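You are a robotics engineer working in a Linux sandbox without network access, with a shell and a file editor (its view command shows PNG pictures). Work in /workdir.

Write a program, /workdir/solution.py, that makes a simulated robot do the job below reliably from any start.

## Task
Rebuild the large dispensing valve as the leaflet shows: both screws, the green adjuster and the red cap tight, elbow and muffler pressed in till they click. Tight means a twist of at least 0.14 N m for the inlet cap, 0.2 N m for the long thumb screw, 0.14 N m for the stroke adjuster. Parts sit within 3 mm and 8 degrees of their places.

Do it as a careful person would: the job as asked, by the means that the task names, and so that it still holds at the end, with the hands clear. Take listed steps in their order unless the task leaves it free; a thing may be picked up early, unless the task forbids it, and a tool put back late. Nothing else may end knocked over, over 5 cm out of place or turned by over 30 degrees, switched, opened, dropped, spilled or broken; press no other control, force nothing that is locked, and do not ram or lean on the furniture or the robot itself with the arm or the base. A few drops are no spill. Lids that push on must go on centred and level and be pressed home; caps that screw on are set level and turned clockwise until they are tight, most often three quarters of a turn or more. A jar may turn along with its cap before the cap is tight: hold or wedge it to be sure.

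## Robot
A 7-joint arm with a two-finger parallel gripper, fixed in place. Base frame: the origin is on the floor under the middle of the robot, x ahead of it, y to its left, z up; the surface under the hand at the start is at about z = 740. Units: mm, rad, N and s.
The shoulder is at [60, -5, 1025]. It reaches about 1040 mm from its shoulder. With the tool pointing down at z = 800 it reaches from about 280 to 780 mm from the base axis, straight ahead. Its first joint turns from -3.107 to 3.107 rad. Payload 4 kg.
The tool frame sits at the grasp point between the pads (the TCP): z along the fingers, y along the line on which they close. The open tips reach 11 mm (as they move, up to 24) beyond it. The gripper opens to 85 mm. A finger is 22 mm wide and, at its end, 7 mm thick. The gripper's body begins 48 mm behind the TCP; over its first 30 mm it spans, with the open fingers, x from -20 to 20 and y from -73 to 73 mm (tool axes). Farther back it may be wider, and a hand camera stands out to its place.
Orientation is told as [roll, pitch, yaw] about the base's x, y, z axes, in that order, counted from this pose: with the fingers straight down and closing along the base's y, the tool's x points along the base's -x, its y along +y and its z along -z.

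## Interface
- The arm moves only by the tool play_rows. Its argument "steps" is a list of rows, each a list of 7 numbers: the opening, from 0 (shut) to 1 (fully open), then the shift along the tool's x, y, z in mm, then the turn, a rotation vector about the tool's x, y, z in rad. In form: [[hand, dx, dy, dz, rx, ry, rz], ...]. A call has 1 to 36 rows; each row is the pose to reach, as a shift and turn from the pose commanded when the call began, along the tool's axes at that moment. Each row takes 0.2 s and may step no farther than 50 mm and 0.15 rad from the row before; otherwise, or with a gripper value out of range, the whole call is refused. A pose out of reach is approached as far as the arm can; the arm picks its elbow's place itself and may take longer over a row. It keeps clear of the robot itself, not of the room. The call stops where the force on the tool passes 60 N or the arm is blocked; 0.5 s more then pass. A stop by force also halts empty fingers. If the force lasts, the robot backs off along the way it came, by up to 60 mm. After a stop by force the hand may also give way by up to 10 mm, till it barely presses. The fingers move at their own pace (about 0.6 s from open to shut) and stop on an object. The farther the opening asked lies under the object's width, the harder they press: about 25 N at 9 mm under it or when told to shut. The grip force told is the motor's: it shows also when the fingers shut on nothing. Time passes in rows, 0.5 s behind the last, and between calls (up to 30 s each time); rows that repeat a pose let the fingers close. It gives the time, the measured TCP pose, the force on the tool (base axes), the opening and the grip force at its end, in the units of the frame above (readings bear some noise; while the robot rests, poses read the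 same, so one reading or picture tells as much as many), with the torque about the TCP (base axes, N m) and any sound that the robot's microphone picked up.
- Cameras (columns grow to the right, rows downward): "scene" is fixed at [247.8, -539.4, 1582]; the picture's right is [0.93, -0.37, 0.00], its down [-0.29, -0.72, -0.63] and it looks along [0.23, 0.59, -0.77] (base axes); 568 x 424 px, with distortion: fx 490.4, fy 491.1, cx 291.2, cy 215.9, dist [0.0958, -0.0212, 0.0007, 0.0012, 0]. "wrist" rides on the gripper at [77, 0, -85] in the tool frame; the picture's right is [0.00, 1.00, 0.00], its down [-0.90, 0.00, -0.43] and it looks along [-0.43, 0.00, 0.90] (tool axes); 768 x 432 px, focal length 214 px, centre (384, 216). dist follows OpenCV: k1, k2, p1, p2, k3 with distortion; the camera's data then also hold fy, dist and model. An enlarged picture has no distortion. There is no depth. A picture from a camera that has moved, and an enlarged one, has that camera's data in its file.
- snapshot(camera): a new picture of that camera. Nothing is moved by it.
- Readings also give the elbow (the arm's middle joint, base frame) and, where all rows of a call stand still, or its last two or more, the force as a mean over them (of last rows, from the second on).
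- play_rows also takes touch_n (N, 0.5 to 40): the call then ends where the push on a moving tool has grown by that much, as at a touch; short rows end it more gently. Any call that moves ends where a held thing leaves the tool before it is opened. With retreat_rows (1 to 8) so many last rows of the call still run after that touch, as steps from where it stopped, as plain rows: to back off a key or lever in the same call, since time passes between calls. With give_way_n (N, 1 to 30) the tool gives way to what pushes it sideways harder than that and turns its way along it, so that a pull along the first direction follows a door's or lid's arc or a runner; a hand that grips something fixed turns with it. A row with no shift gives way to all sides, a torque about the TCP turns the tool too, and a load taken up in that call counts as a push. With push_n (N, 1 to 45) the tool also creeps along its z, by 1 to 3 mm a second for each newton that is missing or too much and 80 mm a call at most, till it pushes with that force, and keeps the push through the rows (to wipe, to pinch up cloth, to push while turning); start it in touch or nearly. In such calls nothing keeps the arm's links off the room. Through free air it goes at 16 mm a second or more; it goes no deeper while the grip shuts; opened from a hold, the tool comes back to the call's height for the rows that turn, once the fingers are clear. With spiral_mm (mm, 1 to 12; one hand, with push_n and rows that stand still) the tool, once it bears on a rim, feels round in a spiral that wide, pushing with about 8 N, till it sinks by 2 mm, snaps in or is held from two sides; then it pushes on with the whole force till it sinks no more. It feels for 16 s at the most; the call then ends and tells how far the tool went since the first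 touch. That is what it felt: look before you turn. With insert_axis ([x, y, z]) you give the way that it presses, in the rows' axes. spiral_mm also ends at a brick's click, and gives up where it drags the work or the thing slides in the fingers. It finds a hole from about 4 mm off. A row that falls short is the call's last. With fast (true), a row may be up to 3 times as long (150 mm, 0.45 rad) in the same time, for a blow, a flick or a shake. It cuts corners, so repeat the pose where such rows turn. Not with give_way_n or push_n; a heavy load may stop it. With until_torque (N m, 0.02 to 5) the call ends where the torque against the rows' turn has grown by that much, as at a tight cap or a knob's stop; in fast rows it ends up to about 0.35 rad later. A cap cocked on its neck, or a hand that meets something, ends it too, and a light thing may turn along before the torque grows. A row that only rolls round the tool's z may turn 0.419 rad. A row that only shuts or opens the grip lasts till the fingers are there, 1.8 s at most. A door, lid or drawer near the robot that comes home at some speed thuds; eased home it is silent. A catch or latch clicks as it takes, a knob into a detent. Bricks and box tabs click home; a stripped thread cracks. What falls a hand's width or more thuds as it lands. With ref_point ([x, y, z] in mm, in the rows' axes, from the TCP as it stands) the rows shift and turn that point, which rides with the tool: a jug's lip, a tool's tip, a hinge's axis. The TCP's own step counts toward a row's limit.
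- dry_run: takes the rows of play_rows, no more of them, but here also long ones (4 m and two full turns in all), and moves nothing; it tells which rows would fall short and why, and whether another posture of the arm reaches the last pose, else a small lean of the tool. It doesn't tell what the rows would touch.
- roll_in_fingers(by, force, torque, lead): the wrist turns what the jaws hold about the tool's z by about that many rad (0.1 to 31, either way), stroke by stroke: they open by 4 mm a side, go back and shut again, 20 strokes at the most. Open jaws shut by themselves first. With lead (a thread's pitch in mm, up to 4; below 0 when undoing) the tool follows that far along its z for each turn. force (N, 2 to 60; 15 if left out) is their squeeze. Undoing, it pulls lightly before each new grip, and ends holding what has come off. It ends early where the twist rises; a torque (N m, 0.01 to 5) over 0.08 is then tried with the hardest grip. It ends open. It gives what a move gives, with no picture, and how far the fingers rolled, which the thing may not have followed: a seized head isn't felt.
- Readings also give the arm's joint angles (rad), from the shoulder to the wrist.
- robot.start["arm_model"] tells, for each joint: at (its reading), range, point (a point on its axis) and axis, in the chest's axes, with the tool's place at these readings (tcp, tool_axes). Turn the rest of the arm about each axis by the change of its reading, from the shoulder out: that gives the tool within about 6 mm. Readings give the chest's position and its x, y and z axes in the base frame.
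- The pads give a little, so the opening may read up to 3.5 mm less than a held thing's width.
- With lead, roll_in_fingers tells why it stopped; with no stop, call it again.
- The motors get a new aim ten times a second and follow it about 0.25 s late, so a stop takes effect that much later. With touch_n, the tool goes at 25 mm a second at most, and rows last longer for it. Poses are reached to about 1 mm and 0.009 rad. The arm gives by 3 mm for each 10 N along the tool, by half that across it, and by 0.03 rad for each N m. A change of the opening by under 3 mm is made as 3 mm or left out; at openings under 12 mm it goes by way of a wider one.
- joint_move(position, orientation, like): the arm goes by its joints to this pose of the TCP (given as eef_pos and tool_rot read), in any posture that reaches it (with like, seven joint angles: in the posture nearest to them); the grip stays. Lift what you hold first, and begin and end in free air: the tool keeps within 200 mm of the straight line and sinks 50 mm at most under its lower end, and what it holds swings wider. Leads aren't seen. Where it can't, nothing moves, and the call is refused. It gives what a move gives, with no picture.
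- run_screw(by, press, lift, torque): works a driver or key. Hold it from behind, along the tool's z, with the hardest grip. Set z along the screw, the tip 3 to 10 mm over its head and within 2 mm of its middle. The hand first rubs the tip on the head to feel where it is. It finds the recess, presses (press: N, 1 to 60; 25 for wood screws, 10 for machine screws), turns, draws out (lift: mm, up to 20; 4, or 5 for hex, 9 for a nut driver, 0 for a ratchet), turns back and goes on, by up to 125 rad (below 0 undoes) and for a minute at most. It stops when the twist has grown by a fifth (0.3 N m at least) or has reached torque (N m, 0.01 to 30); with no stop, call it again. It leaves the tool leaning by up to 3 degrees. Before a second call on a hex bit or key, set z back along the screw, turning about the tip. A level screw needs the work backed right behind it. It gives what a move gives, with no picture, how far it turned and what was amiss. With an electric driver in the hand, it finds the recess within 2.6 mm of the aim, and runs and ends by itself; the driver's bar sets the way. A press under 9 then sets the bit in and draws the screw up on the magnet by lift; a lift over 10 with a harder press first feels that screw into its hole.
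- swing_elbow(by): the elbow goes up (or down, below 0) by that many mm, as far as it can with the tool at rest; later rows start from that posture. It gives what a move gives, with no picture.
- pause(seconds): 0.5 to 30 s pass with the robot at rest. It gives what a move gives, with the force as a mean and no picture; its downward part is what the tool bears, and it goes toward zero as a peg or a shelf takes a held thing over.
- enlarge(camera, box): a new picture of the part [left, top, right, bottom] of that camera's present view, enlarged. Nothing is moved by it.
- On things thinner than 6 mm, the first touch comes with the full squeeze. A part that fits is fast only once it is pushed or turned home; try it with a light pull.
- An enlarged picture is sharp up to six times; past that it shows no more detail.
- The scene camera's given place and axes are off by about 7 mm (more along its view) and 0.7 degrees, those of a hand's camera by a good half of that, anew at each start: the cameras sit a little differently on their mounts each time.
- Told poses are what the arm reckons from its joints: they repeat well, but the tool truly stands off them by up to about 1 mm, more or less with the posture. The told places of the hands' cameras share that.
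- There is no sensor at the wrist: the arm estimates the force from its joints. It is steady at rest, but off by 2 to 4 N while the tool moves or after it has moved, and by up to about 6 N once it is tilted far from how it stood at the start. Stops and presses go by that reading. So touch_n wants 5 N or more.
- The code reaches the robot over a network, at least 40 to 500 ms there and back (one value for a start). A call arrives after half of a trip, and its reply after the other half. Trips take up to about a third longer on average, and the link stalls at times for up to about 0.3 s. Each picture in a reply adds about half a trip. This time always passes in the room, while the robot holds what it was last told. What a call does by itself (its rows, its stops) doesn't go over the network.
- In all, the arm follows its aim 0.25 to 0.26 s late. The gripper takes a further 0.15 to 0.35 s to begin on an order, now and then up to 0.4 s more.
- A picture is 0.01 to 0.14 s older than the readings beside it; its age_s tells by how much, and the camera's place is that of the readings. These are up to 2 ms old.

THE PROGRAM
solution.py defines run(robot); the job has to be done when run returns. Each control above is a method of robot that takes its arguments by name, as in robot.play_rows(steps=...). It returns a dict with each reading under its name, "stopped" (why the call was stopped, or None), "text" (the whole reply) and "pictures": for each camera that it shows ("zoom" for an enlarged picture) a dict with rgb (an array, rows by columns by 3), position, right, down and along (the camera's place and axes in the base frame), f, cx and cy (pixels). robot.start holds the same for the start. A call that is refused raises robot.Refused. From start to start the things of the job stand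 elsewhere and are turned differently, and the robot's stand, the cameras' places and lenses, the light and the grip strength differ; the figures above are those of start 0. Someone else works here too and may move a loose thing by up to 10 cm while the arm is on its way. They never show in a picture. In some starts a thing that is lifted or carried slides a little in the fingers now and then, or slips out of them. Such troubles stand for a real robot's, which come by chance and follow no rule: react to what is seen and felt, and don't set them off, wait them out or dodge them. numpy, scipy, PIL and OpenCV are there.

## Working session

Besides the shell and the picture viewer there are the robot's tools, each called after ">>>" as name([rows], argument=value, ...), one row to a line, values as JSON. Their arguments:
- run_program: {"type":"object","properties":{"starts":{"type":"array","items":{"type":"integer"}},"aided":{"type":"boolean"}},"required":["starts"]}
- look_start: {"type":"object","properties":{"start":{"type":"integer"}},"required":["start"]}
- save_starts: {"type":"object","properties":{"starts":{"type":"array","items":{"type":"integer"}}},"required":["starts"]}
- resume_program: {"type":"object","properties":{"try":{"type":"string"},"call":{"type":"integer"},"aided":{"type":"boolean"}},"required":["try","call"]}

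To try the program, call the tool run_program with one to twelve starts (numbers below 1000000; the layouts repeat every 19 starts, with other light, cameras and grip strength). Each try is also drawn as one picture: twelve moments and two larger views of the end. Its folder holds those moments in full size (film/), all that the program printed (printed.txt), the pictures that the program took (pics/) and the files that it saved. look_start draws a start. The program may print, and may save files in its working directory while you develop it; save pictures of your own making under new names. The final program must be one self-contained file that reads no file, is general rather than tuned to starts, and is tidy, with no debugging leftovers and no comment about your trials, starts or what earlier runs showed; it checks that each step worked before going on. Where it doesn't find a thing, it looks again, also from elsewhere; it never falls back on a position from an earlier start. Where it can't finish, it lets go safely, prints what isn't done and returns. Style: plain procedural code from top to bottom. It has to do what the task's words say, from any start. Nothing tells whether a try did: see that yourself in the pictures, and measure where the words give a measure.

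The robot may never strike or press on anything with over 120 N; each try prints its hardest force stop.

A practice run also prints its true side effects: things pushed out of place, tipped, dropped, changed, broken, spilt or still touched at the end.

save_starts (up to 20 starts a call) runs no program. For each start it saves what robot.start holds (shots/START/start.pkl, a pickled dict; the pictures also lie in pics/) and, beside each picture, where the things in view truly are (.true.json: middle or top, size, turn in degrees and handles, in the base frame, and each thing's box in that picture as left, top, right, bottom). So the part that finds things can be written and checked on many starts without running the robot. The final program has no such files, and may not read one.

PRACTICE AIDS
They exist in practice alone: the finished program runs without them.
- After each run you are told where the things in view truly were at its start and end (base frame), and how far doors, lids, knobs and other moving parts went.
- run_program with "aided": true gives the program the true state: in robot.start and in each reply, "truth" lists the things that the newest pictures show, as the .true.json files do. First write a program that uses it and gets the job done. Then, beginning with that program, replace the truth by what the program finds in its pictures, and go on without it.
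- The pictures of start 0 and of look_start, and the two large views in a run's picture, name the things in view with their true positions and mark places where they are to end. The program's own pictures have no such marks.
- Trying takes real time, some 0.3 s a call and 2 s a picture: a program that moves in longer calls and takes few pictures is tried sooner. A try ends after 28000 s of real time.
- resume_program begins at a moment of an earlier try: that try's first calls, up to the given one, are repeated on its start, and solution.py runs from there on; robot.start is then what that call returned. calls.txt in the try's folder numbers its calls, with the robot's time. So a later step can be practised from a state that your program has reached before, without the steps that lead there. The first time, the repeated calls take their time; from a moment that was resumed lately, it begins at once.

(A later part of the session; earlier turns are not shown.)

```bash
cd /workdir; ls; wc -l src/*; cat mk.sh
```

```text
col.pkl
dl.py
dv.py
lib0.py
lib1.py
m_col.py
m_parts.py
m_valve.py
meas.py
mk.sh
mont.py
ov.py
pics
runs
seeds.pkl
seeds.py
shots
solution.py
src
start0
t1.py
t_det.py
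tr.py
tri.py
v
   48 src/a_head.py
  118 src/b_shape.py
   95 src/c_parts.py
  149 src/d_fit.py
  204 src/e_arm.py
   57 src/f_look.py
  143 src/g_find.py
  275 src/h_handle.py
  111 src/i_job.py
   41 src/z_dev.py
 1241 total
#!/bin/bash
cd /workdir && cat src/[a-i]_*.py src/z_dev.py $@ > solution.py && python3 -c "import solution"
```

```bash
cd /workdir; cat src/a_head.py src/b_shape.py src/c_parts.py
```

```text
"""Rebuilds the large dispensing valve as its leaflet shows.

Lengths are in mm and angles in rad, in the robot's base frame. A pose is a 4 x 4 matrix.
"""
import math
from types import SimpleNamespace

import cv2
import numpy as np
from scipy import ndimage, optimize, spatial
from scipy.spatial.transform import Rotation

PI = math.pi
UP = np.array([0.0, 0.0, 1.0])
state = SimpleNamespace()


# ---------------------------------------------------------------- poses

def spin(vector):
    return Rotation.from_rotvec(vector).as_matrix()


def pose_of(place=(0, 0, 0), axes=np.eye(3)):
    pose = np.eye(4)
    pose[:3, :3], pose[:3, 3] = axes, place
    return pose


def apply(pose, points):
    return np.asarray(points, float) @ pose[:3, :3].T + pose[:3, 3]


def unapply(pose, points):
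    return (np.asarray(points, float) - pose[:3, 3]) @ pose[:3, :3]


def unit(vectors):
    return vectors / (np.linalg.norm(vectors, axis=-1, keepdims=True) + 1e-9)


def wrap(angle):
    return (angle + PI) % (2 * PI) - PI


def heading(vector):
    return math.atan2(vector[1], vector[0])


# ---------------------------------------------------------------- shapes

def turned(colour, *profile, at=(0, 0, 0), axes=np.eye(3)):
    """A solid of revolution; its profile lists (radius, height) from the bottom up."""
    radii, heights = np.array(profile, float).T
    return SimpleNamespace(colour=colour, radii=radii, heights=heights, pose=pose_of(at, axes),
                           half=np.array([radii.max(), radii.max(), np.ptp(heights) / 2]),
                           middle=np.array([0, 0, (heights[0] + heights[-1]) / 2]))


def block(colour, xs, ys, zs):
    limits = np.array([xs, ys, zs], float)
    return SimpleNamespace(colour=colour, radii=None, pose=pose_of(limits.mean(axis=1)),
                           half=np.ptp(limits, axis=1) / 2, middle=np.zeros(3))


def hole(x, y, z, radius, chamfer=0.0, depth=None, colour=None, facing=1):
    """The mouth of a hole in a face that looks up (or down); colour is what shows inside it."""
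    depth = chamfer if depth is None else depth
    rims = [(radius + chamfer, z)] + ([(radius, z - facing * depth)] if chamfer else [])
    return SimpleNamespace(at=np.array([x, y, z], float), rims=rims, colour=colour, facing=facing)


def circle(radius, z, spacing):
    angles = np.linspace(0, 2 * PI, max(10, round(2 * PI * radius / spacing)), endpoint=False)
    cos, sin = np.cos(angles), np.sin(angles)
    return np.c_[radius * cos, radius * sin, 0 * cos + z], np.c_[-sin, cos, 0 * cos]


def line(start, end, spacing):
    count = max(1, round(np.linalg.norm(end - start) / spacing))
    points = start + (np.arange(count)[:, None] + 0.5) / count * (end - start)
    return points, np.tile(unit(end - start), (count, 1))


def gap_to(solid, points):
    """Distance of points (in the shape's frame) from a solid; below 0 inside it."""
    local = unapply(solid.pose, points)
    if solid.radii is None:
        over = np.abs(local) - solid.half
    else:
        radius = np.interp(local[..., 2], solid.heights + 1e-6 * np.arange(len(solid.heights)), solid.radii)
        over = np.stack([np.hypot(local[..., 0], local[..., 1]) - radius,
                         np.abs(local[..., 2] - solid.middle[2]) - solid.half[2]], -1)
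    return np.linalg.norm(np.maximum(over, 0), axis=-1) + np.minimum(over.max(axis=-1), 0)


def skin_of(solid, spacing):
    """Points spread over a solid's surface."""
    if solid.radii is None:
        faces = []
        for axis in range(3):
            ticks = [line(-solid.half[[k]], solid.half[[k]], spacing)[0][:, 0] for k in range(3)]
            ticks[axis] = [-solid.half[axis], solid.half[axis]]
            faces.append(np.stack(np.meshgrid(*ticks), -1).reshape(-1, 3))
    else:
        corners = np.c_[np.r_[0, solid.radii, 0], np.r_[solid.heights[0], solid.heights, solid.heights[-1]]]
        faces = [circle(radius, z, spacing)[0] for a, b in zip(corners, corners[1:])
                 if np.linalg.norm(b - a) > 1.5 for radius, z in line(a, b, spacing)[0]]
    return apply(solid.pose, np.vstack(faces))


def shape(solids, holes=(), spacing=1.5):
    """A thing's model: its solids, the points along its edges, and coloured points on its skin."""
    edges, lifts, skin, colours = [], [], [], []
    for solid in solids:
        if solid.radii is None:
            corners = np.stack(np.meshgrid(*[[-h, h] for h in solid.half]), -1).reshape(-1, 3)
            own = [line(a, b, spacing) for a in corners for b in corners if (b > a).sum() == 1 == (a != b).sum()]
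        else:
            own = [circle(radius, z, spacing) for radius, z in zip(solid.radii, solid.heights)]
        edges += [(apply(solid.pose, points), along @ solid.pose[:3, :3].T) for points, along in own]
        lifts += [0 * points for points, _ in own]
        skin.append(skin_of(solid, 1.6 * spacing))
        colours += [solid.colour] * len(skin[-1])
    skin, colours = np.vstack(skin), np.array(colours, object)
    for mouth in holes:
        for radius, z in mouth.rims:
            points, along = circle(radius, z, min(spacing, 1.5))
            edges.append((points + mouth.at * [1, 1, 0], along))
            lifts.append(0 * points + UP * (mouth.at[2] - z))
        within = np.linalg.norm((skin - mouth.at) * [1, 1, 20], axis=1) < mouth.rims[0][0] + 0.3
        colours[within] = mouth.colour
    points, along = (np.vstack(column) for column in zip(*edges))
    painted = np.array([colour is not None for colour in colours])
    return SimpleNamespace(solids=solids, holes=holes, spacing=spacing, points=points, along=along,
                           probes=points + np.vstack(lifts), skin=skin[painted], colours=colours[painted],
                           hull=np.vstack([skin, points]))


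def in_sight(model, points, eye):
    """Which points (in the model's frame) the model itself doesn't hide from the eye."""
    steps = np.array([0.7, 1.5, 2.5, 4, 6, 9, 13, 18, 24, 32, 42, 55, 70, 90, 115])[:, None, None]
    rays = points + steps * unit(eye - points)
    return np.min([gap_to(solid, rays).min(axis=0) for solid in model.solids], axis=0) > -0.08


def outline(model, eye):
    """The points and directions of all edges and contours that show from the eye (model's frame)."""
    found, probes = [(model.points, model.along)], [model.probes]
    for solid in model.solids:
        if solid.radii is None:
            continue
        local = unapply(solid.pose, eye)
        for r0, r1, z0, z1 in zip(solid.radii, solid.radii[1:], solid.heights, solid.heights[1:]):
            cos = (r0 + (r1 - r0) * (local[2] - z0) / max(z1 - z0, 1e-6)) / max(np.hypot(*local[:2]), 1e-6)
            if z1 - z0 < 2.5 or abs(cos) > 0.95:
                continue
            for angle in heading(local) + np.array([-1, 1]) * math.acos(cos):
                out = np.array([math.cos(angle), math.sin(angle), 0])
                ends = apply(solid.pose, [r0 * out + z0 * UP, r1 * out + z1 * UP])
                found.append(line(*ends, 0.7 * model.spacing))
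                probes.append(found[-1][0])
    points, along = (np.vstack(column) for column in zip(*found))
    shown = in_sight(model, np.vstack(probes), eye)
    return points[shown], along[shown]


# ---------------------------------------------------------------- the things of the job
# A part's frame has its origin under its foot and z up, as the part sits in the finished valve.
# The valve's frame has its origin in the mouth of the bore, and x towards the inlet.

def ring(colour, radius, height, *holes):
    return shape([turned(colour, (radius - 1, 0), (radius, 1), (radius, height - 1), (radius - 1, height))], holes, 1.0)


def through(height, radius, chamfer, colour=None):
    return hole(0, 0, height, radius, chamfer, colour=colour), hole(0, 0, 0, radius, chamfer, facing=-1)


def pair(x, z, radius, chamfer):
    return [hole(side * x, 0, z, radius, chamfer) for side in (-1, 1)]


def dowels(foot, top):
    return [turned(None, (2.4, foot), (2.4, top - 1), (1.4, top), at=(side * 23, 0, 0)) for side in (-1, 1)]


def rack(height, holes):
    tabs = [block("white", (side * 84 - 6, side * 84 + 6), (-15, 15), (0, 2)) for side in (-1, 1)]
    bolts = [turned(None, (4.2, 2), (4.2, 6), at=(side * 84, 0, 0)) for side in (-1, 1)]
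    return shape([block("white", (-78, 78), (-15, 15), (0, height))] + tabs + bolts,
                 [hole(x, 0, height, radius, 0.9) for x, radius in holes], 2.5)


SIDEWAYS = spin([0, PI / 2, 0])
VALVE_HEIGHT, INLET_X, SCREW_X, BLUE_X, RED_X = 72.0, 83.0, 35.0, -70.0, -100.0
MODELS = {
    "valve": shape(
        [block("dark", (-60, 115.5), (-42, 42), (-72, -65.5)), block("metal", (-42, 100), (-22, 22), (-40, 0)),
         turned("brass", (10.2, 0), (10.2, 17.6), at=(INLET_X, 0, 0))] + dowels(0, 22)
        + [turned(None, (4.2, -65.5), (4.2, -60.5), at=(x, y, 0)) for x in (-49, 104.5) for y in (-31.2, 31.2)],
        [hole(0, 0, 0, 11, 1), hole(INLET_X, 0, 17.6, 8.1)] + pair(SCREW_X, 0, 3.3, 0.75), 2.5),
    "low rack": rack(19, [(-60, 4.2), (0, 3.2), (60, 4.2)]),
    "tall rack": rack(44, [(-62, 3.3), (0, 3.2), (62, 3.3)]),
    "strainer": shape([turned("metal", (6.2, 0), (7.1, 1), (7.1, 24)), turned("brass", (7.2, 24), (7.2, 28))],
                      [hole(0, 0, 28, 4.9, colour="metal")], 1.0),
    "cap": shape([turned("red", (14, 0), (14, 28.8), (12.8, 30))], [hole(0, 0, 0, 10.5, colour="red", facing=-1)], 1.2),
    "seat": ring("slate", 10.5, 18, hole(0, 0, 18, 3.4, 2.9, 3.3, "dark"), hole(0, 0, 0, 3.3, facing=-1)),
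    "lantern ring": ring("brass", 10.5, 15, *through(15, 3.4, 1.5)),
    "packing": ring("white", 10.5, 12, *through(12, 3.3, 1.5)),
    "plate": shape([block("tan", (-42, 42), (-22, 22), (0, 12))],
                   [hole(0, 0, 12, 11, 0.9)] + pair(23, 12, 2.8, 0.6) + pair(SCREW_X, 12, 3.4, 0.6), 2.0),
    "cylinder": shape([block("metal", (-42, 42), (-22, 22), (0, 46))] + dowels(46, 54),
                      [hole(0, 0, 46, 15, 1.1, colour="metal")] + pair(SCREW_X, 46, 3.4, 0.8), 2.0),
    "buffer ring": ring("orange", 14, 12, *through(12, 7.8, 0.5)),
    "piston": shape(
        [turned("metal", (0.6, 0), (2.95, 4.7), (2.95, 56)),
         turned("metal", (13.6, 56), (14.6, 57), (14.6, 59.7), (14.6, 65.3), (14.6, 68), (13.6, 69)),
         turned("metal", (7, 69), (7, 92.8), (5.8, 94))], (), 1.5),
    "spring": shape([turned("blue", (9.85, 1.2), (9.85, 24.8))],
                    [hole(0, 0, 24.8, 7.6), hole(0, 0, 1.2, 7.6, facing=-1)], 1.0),
    "cup": shape([turned("yellow", (12.6, 0), (12.6, 9.9), (11.4, 11))],
                 [hole(0, 0, 0, 10.3, colour="yellow", facing=-1)], 1.0),
    "cover": shape(
        [block("dark", (-42, 42), (-22, 22), (0, 26)), block("dark", (-112, -42), (-22, 22), (0, 12)),
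         turned("metal", (8.7, 26), (8.7, 31))]
        + [turned(None, (radius, 12), (radius, 22), at=(x, 0, 0)) for x, radius in ((BLUE_X, 7.5), (RED_X, 8.5))]
        + [turned("blue", (6.7, 24.5), (6.7, 27), at=(BLUE_X, 0, 0)),
           turned("red", (7.7, 24.5), (7.7, 27), at=(RED_X, 0, 0))],
        [hole(0, 0, 31, 4.1, 1.1), hole(BLUE_X, 0, 27, 2.9, 0.7), hole(RED_X, 0, 27, 3.9, 0.7)]
        + pair(SCREW_X, 26, 3.4, 1.1), 2.0),
    "screw": shape([turned("metal", (2.2, 0), (2.95, 1), (2.95, 93)), turned("metal", (6, 93), (6, 105)),
                    turned("metal", (12.2, 105), (12.2, 118.2), (11.4, 119))], (), 1.5),
    "adjuster": shape([turned("metal", (2.9, 0), (3.85, 1), (3.85, 9.3)), turned("metal", (7.05, 9.3), (7.05, 37.2)),
                       turned("green", (14.1, 37.2), (14.1, 51), (13.1, 52))], (), 1.2),
    "elbow": shape([turned("metal", (2.2, 0), (3, 1), (3, 13)), turned("blue", (6.5, 13), (6.5, 35.8), (5.3, 37)),
                    turned("blue", (5.5, 0), (5.5, 16), at=(0, 0, 30.3), axes=SIDEWAYS),
                    turned("metal", (4.9, 16), (4.9, 18.9), at=(0, 0, 30.3), axes=SIDEWAYS)], (), 1.0),
    "muffler": shape([turned("dark", (3.1, 0), (3.9, 1), (3.9, 13)), turned("dark", (8.85, 13), (8.85, 20)),
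                      turned("white", (8.55, 20), (8.55, 45), (6.6, 47))], (), 1.2),
}



def resting(model, axes):
    """The pose in which a thing that is turned so rests on z = 0, with its middle over the origin."""
    points = model.hull @ axes.T
    return pose_of(-np.r_[(points.min(axis=0) + points.max(axis=0))[:2] / 2, points[:, 2].min()], axes)


def lying(slope=0.0, roll=0.0):
    return spin([0, PI / 2 - slope, 0]) @ spin(roll * UP)


STANDING, OVERTURNED = np.eye(3), spin([0, PI, 0])
WAYS_UP = {"piston": [lying()], "screw": [lying(0.089)], "adjuster": [lying(0.245), OVERTURNED],
           "elbow": [lying(roll=PI / 2), lying(roll=-PI / 2)], "muffler": [lying(), OVERTURNED],
           "plate": [STANDING, OVERTURNED], "cylinder": [STANDING], "cover": [STANDING],
           "valve": [STANDING], "low rack": [STANDING], "tall rack": [STANDING]}
RESTS = {kind: [resting(model, axes) for axes in WAYS_UP.get(kind, [STANDING, lying(), OVERTURNED])]
         for kind, model in MODELS.items()}
```

```bash
cd /workdir; cat src/d_fit.py src/e_arm.py
```

```text
# ---------------------------------------------------------------- fitting shapes to pictures

def view_of(picture):
    axes = np.array([picture["right"], picture["down"], picture["along"]], float).T
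    told = pose_of(picture["position"], Rotation.from_matrix(axes).as_matrix())
    return SimpleNamespace(rgb=picture["rgb"], told=told, pose=told @ state.mount, f=picture["f"],
                           centre=np.array([picture["cx"], picture["cy"]]) - 0.5, fields={}, maps=None)


def project(view, points):
    local = unapply(view.pose, points)
    return local[..., :2] / np.maximum(local[..., 2:], 1.0) * view.f + view.centre


def on_plane(view, pixels, z):
    """Where the rays through pixels meet the level plane at height z."""
    flat = (np.asarray(pixels, float) - view.centre) / view.f
    rays = np.concatenate([flat, np.ones(flat.shape[:-1] + (1,))], -1) @ view.pose[:3, :3].T
    return view.pose[:3, 3] + rays * (z - view.pose[2, 3]) / np.minimum(rays[..., 2:], -1e-3)


def in_frame(view, pixels, margin=3):
    return ((pixels > margin) & (pixels < np.array(view.rgb.shape[1::-1]) - 1 - margin)).all(axis=-1)


def pixels_per_mm(view, point):
    return view.f / unapply(view.pose, point)[2]


def sample(image, pixels):
    flat = pixels.reshape(-1, pixels.shape[-2], 2).astype(np.float32)
    values = cv2.remap(image, flat[..., 0], flat[..., 1], cv2.INTER_LINEAR, borderMode=cv2.BORDER_CONSTANT)
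    return values.reshape(pixels.shape[:-1] + image.shape[2:])


def edge_field(view, blur):
    """The picture's edges as (cos, sin) of twice their direction, about 1 long on a clear edge."""
    if blur not in view.fields:
        smooth = cv2.GaussianBlur(np.sqrt(view.rgb.astype(np.float32) + 8), (0, 0), blur)
        dx, dy = (cv2.Sobel(smooth, cv2.CV_32F, *order) / 8 for order in ((1, 0), (0, 1)))
        xx, yy, xy = (dx * dx).sum(axis=2), (dy * dy).sum(axis=2), (dx * dy).sum(axis=2)
        floor = max(4 * float(np.median(xx + yy)), (0.16 / blur) ** 2)
        scale = cv2.dilate(xx + yy, np.ones((2 * round(1.2 * blur) + 1,) * 2, np.uint8)) + floor
        view.fields[blur] = SimpleNamespace(smooth=smooth, floor=floor,
                                            turns=np.dstack([xx - yy, 2 * xy]) / scale[..., None])
    return view.fields[blur]


def seen_edges(view, model, pose, covers=()):
    """A placed model's visible edge points, their pixels and their normals in the picture."""
    eye = view.pose[:3, 3]
    points, along = outline(model, unapply(pose, eye))
    points, along = apply(pose, points), along @ pose[:3, :3].T
    pixels = project(view, points)
    step = project(view, points + 0.1 * along) - pixels
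    keep = np.linalg.norm(step, axis=1) > 0.03 * pixels_per_mm(view, pose[:3, 3])
    for other, other_pose in covers:
        keep &= in_sight(other, unapply(other_pose, points), unapply(other_pose, eye))
    return points[keep], pixels[keep], unit(step[keep])[:, ::-1] * [1, -1]


def edge_scores(view, pixels, normals, shifts, blur):
    """How well the edges match the picture, for each shift (in pixels) of them all."""
    moved = pixels + shifts[:, None]
    turns = np.c_[normals[:, 0] ** 2 - normals[:, 1] ** 2, 2 * normals[:, 0] * normals[:, 1]]
    total = (sample(edge_field(view, blur).turns, moved) * turns).sum(axis=(1, 2))
    return total / np.maximum(in_frame(view, moved).sum(axis=1), 0.6 * len(pixels) + 1)


def edge_offsets(view, pixels, normals, reach):
    """How far along each normal the nearest clear edge lies, and how clear it is (0 to 1)."""
    field = edge_field(view, 1.0)
    steps = np.arange(-reach - 1.5, reach + 1.6, 0.5)
    values = sample(field.smooth, pixels[:, None] + steps[:, None] * normals[:, None])
    slope = np.linalg.norm(values[:, 2:] - values[:, :-2], axis=2)
    before, here, after = slope[:, :-2], slope[:, 1:-1], slope[:, 2:]
    clear = here ** 2 / (here ** 2 + field.floor) * (here >= before) * (here > after)
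    best = (clear * here ** 0.3 * np.exp(-(steps[2:-2] / reach) ** 2)).argmax(axis=1)
    before, here, after, clear = (values[np.arange(len(best)), best] for values in (before, here, after, clear))
    offsets = steps[2:-2][best] + 0.25 * (after - before) / np.maximum(2 * here - before - after, 1e-6)
    return offsets * (clear > 0), clear * in_frame(view, pixels, reach + 2)


def edge_equations(view, model, pose, reach, covers=()):
    """For each edge point: its place, its miss in pixels, that miss per mm of motion, and a weight."""
    points, pixels, normals = seen_edges(view, model, pose, covers)
    keep = in_frame(view, pixels)
    if keep.sum() < 8:
        return np.zeros((0, 3)), np.zeros(0), np.zeros((0, 3)), np.zeros(0)
    points, pixels, normals = points[keep], pixels[keep], normals[keep]
    misses, clear = edge_offsets(view, pixels, normals, reach)
    local = unapply(view.pose, points)
    rates = np.c_[normals, -(normals * local[:, :2]).sum(axis=1) / local[:, 2]] * view.f / local[:, 2:]
    return points, misses, rates @ view.pose[:3, :3].T, clear / (1 + (2.5 * misses / reach) ** 2) ** 2


def moved_by(pose, motion, frame):
    """The pose after a shift and a turn (six numbers) along and about a frame's axes."""
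    return frame @ pose_of(motion[:3], spin(motion[3:])) @ np.linalg.inv(frame) @ pose


def refine(views, model, pose, spread, frame=None, reaches=(5, 4, 3, 2, 2), covers=(), prior=None):
    """Fits a pose to the edges; spread tells how far it may stray from the prior, in the frame's axes.

    Returns the pose and the share of the model's edges that the pictures bear out.
    """
    frame = pose_of(pose[:3, 3]) if frame is None else frame
    prior = pose if prior is None else prior
    stiffness = np.diag(np.array(spread, float) ** -2)
    for reach in reaches:
        stray = np.linalg.inv(frame) @ pose @ np.linalg.inv(prior) @ frame
        matrix = stiffness.copy()
        pull = -stiffness @ np.r_[stray[:3, 3], Rotation.from_matrix(stray[:3, :3]).as_rotvec()]
        matches = [np.zeros(1)]
        for view in views:
            points, misses, rates, weights = edge_equations(view, model, pose, reach, covers)
            rates = rates @ frame[:3, :3]
            rows = np.c_[rates, np.cross(unapply(frame, points), rates)]
            matrix += 0.3 * (rows.T * weights) @ rows
            pull += 0.3 * (rows.T * weights) @ misses
            matches.append(np.sqrt(weights))
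        pose = moved_by(pose, np.linalg.solve(matrix, pull), frame)
    return pose, float(np.concatenate(matches).mean())


def grid_shifts(reach, step):
    ticks = np.arange(-round(reach / step), round(reach / step) + 1) * step
    shifts = np.stack(np.meshgrid(ticks, ticks), -1).reshape(-1, 2)
    return shifts[np.hypot(*shifts.T) <= reach + 0.5 * step]


def search(view, model, poses, reach, covers=(), across=np.eye(3)[:2]):
    """The best of some poses, each tried all over a disc (radius reach, spanned by across)."""
    scale = pixels_per_mm(view, poses[0][:3, 3])
    blur = float(np.clip(round(reach * scale / 25), 1, 3))
    shifts = grid_shifts(reach, max(1.2 * blur / scale, reach / 24)) @ across
    best, best_score = poses[0], -1.0
    for pose in poses:
        points, pixels, normals = seen_edges(view, model, pose, covers)
        if len(points) < 8:
            continue
        middle, some = points.mean(axis=0), slice(None, None, 1 + len(points) // 260)
        in_picture = project(view, middle + shifts) - project(view, middle)
        scores = edge_scores(view, pixels[some], normals[some], in_picture, blur)
        if scores.max() > best_score:
            best, best_score = pose_of(shifts[scores.argmax()]) @ pose, float(scores.max())
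    return best, best_score



# ---------------------------------------------------------------- the arm and what it may hit

TABLE = 740.0
SHOULDER = np.array([60.0, 0.0, 1025.0])
UPPER_ARM, FOREARM, WRIST = 420.8, 314.4, 310.0
NEAREST, FARTHEST = 250.0, 727.0
FULLY_OPEN = 85.3
DOWN = np.diag([-1.0, 1.0, -1.0])


class Unfinished(Exception):
    """Raised where the job can't be taken any further."""


def tool_pose(place, yaw, tilt=0.0):
    """The fingers close along a level line; a tilt above 0 points them towards the camera's side."""
    return pose_of(place, spin(yaw * UP) @ spin([0, tilt, 0]) @ DOWN)


def yaw_of(tool):
    return heading(tool[:3, 1]) - PI / 2


def tilt_of(tool):
    return math.atan2(tool[2, 0], -tool[2, 2])


def bearing(place):
    return heading(np.asarray(place)[:2] - SHOULDER[:2])


def roll_of(tool):
    """The yaw as the arm feels it: its last joint is at its limits near 0 and a full turn."""
    return (yaw_of(tool) - bearing(tool[:3, 3])) % (2 * PI)


def raised(pose, height):
    return pose_of(height * UP) @ pose


def turned_about(pose, place, angle):
    return moved_by(pose, np.r_[0, 0, 0, angle * UP], pose_of(place))


def apart(one, other):
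    """The distance and the angle between two poses."""
    return (float(np.linalg.norm(one[:3, 3] - other[:3, 3])),
            float(Rotation.from_matrix(one[:3, :3].T @ other[:3, :3]).magnitude()))


def tool_now():
    return pose_of(state.reply["eef_pos"], Rotation.from_euler("xyz", state.reply["tool_rot"]).as_matrix() @ DOWN)


def wrist_of(tool):
    return tool[:3, 3] - WRIST * tool[:3, 2] - SHOULDER


def reachable(tool):
    """Whether the arm gets there with its elbow up and its wrist's joints well inside their ranges."""
    wrist = wrist_of(tool)
    span = np.linalg.norm(wrist)
    if not NEAREST - 1 < span < FARTHEST + 1:
        return False
    across = unit(np.cross(UP, wrist))
    forearm = spin(across * math.acos((FOREARM ** 2 + span ** 2 - UPPER_ARM ** 2) / (2 * FOREARM * span))) @ wrist / span
    hinge = unit(np.cross(forearm, tool[:3, 2]))
    return bool(forearm @ tool[:3, 2] > math.cos(1.9) and hinge @ across > -0.1 and hinge @ tool[:3, 1] < 0.9
                and math.cos(roll_of(tool)) < 0.9)


def within_reach(tool):
    """The pose, drawn towards the shoulder or pushed away from it as far as the arm needs."""
    wrist = wrist_of(tool)
    level = np.linalg.norm(wrist[:2])
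    limits = np.sqrt(np.maximum(np.array([NEAREST, FARTHEST]) ** 2 - wrist[2] ** 2, 0))
    return pose_of(np.r_[wrist[:2] * (np.clip(level, *limits) / level - 1), 0]) @ tool


def tip_reach(width):
    """How far the fingertips reach beyond the TCP at an opening."""
    return math.sqrt(57.5 ** 2 - (width / 2 - 5.7) ** 2) - 33.0


def fingers(width):
    half, tip = width / 2, tip_reach(width)
    return SimpleNamespace(solids=[
        block(None, (-x, x), sorted((side * half, side * (half + thick))), (tip - back, tip - front))
        for side in (-1, 1) for x, thick, back, front in ((11, 8, 20, 0), (13.5, 15, 37, 20), (20, 33, 60, 37))])


HAND_BODY = [block(None, (-20, 20), (-68, 68), (-100, -52)), block(None, (-43, 43), (-43, 43), (-140, -63)),
             block(None, (-62, -30), (-30, 30), (-115, -68)), block(None, (40, 104), (-24, 24), (-125, -66)),
             block(None, (-48, 80), (-48, 48), (-190, -135)), turned(None, (52, -370), (52, -135))]
CORNERS = np.stack(np.meshgrid(*[[-1, 1]] * 3), -1).reshape(-1, 3)


def lowest(solids, pose):
    return min(apply(pose @ solid.pose, solid.middle + CORNERS * solid.half)[:, 2].min() for solid in solids)


def obstacles(*without):
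    """Points all over the things in the room, but for those named."""
    return np.vstack([state.clutter] + [apply(thing.pose, thing.model.hull[::5])
                                        for name, thing in state.things.items() if name not in without])


def room_round(solids, pose, points):
    """The least gap between placed solids and the points."""
    local = unapply(pose, points)
    least = 60.0
    for solid in solids:
        near = local[np.abs(local - apply(solid.pose, solid.middle)).max(axis=1) < solid.half.max() + least]
        least = gap_to(solid, near).min(initial=least)
    return float(least)


def hand_room(tool, width, points):
    """The room round the hand at a pose; its body is to keep farther off than its fingers."""
    if lowest(HAND_BODY, tool) < TABLE + 6:
        return -1.0
    return min(room_round(fingers(width).solids, tool, points), room_round(HAND_BODY, tool, points) - 5)


def play(poses, **options):
    """Takes the tool through the poses, a row each; tells whether it went all the way."""
    for first in range(0, len(poses), 20):
        steps = np.linalg.inv(state.aim) @ np.array(poses[first:first + 20])
        rows = np.c_[np.full(len(steps), state.opening / FULLY_OPEN), steps[:, :3, 3],
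                     Rotation.from_matrix(steps[:, :3, :3]).as_rotvec()]
        state.reply = state.robot.play_rows(steps=rows.tolist(), **options)
        state.aim = poses[first + len(steps) - 1]
        off, askew = apart(state.aim, tool_now())
        if state.reply["stopped"] or off > 6 or askew > 0.04:
            state.aim = tool_now()
            return False
    return True


def between(one, other, share):
    turn = Rotation.from_matrix(one[:3, :3].T @ other[:3, :3]).as_rotvec()
    return pose_of(one[:3, 3] + share * (other[:3, 3] - one[:3, 3]), one[:3, :3] @ spin(share * turn))


def straight(one, other, step):
    distance, angle = apart(one, other)
    count = max(1, math.ceil(max(distance / step, angle / 0.12)))
    return [between(one, other, (k + 1) / count) for k in range(count)]


def glide(goal, step=20.0, **options):
    """Moves in a straight line, by at most that many mm a row."""
    return play(straight(state.aim, goal, step) + [goal], **options)


def arc(start, goal, height):
    """Poses that lead up to a height, round the shoulder and down to the goal, keeping the last joint in range."""
    ends = np.array([[np.linalg.norm(tool[:2, 3] - SHOULDER[:2]), bearing(tool[:3, 3]), roll_of(tool)]
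                     for tool in (start, goal)])
    ends[0][2] += 2 * PI * round((state.reply["joint angles"][6] + PI - ends[0][2]) / (2 * PI))
    leans = [pose_of(axes=spin(-yaw_of(tool) * UP) @ tool[:3, :3]) for tool in (start, goal)]
    marks = [raised(start, rise) for rise in np.linspace(0, height - start[2, 3], 5)]
    for share in np.linspace(0, 1, 25):
        radius, angle, roll = ends[0] + share * (ends[1] - ends[0])
        place = [SHOULDER[0] + radius * math.cos(angle), radius * math.sin(angle), height]
        marks.append(pose_of(place, spin((angle + roll) * UP)) @ between(*leans, share))
    marks += [raised(goal, rise) for rise in np.linspace(height - goal[2, 3], 0, 5)]
    marks = [start] + [within_reach(mark) for mark in marks[1:-1]] + [goal]
    lengths = np.cumsum([0] + [max(np.divide(apart(a, b), (40, 0.12))) + 1e-6 for a, b in zip(marks, marks[1:])])
    places = np.interp(np.linspace(0, lengths[-1], math.ceil(lengths[-1]) + 1)[1:-1], lengths, np.arange(len(marks)))
    return [between(marks[int(place)], marks[int(place) + 1], place % 1) for place in places] + [goal]


def travel(goal):
    """Goes to a pose by the lowest arc that keeps the hand and its load clear; tells whether it got there."""
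    points = obstacles(state.held)

    def room(tool):
        gap = hand_room(tool, state.reply["gripper_width"], points)
        return min(gap, room_round(state.things[state.held].model.solids, tool @ state.grip, points)) if state.held else gap

    wanted = min(15.0, room(state.aim) - 1, room(goal) - 1)
    best, best_room = None, -np.inf
    for height in max(state.aim[2, 3], goal[2, 3]) + np.array([0, 20, 40, 60, 90, 120, 160, 210, 270]):
        poses = arc(state.aim, goal, height)
        least = min(room(tool) for tool in straight(state.aim, poses[0], 20) + poses)
        if least > best_room:
            best, best_room = poses, least
        if least >= wanted:
            break
    arrived = play(best + [goal])
    state.aim = between(state.aim, tool_now(), 0.5)
    return arrived


def set_opening(width):
    state.opening = float(np.clip(width, 0, FULLY_OPEN))
    play([state.aim])


def force_now():
    return np.array(state.reply["contact_force"])
```

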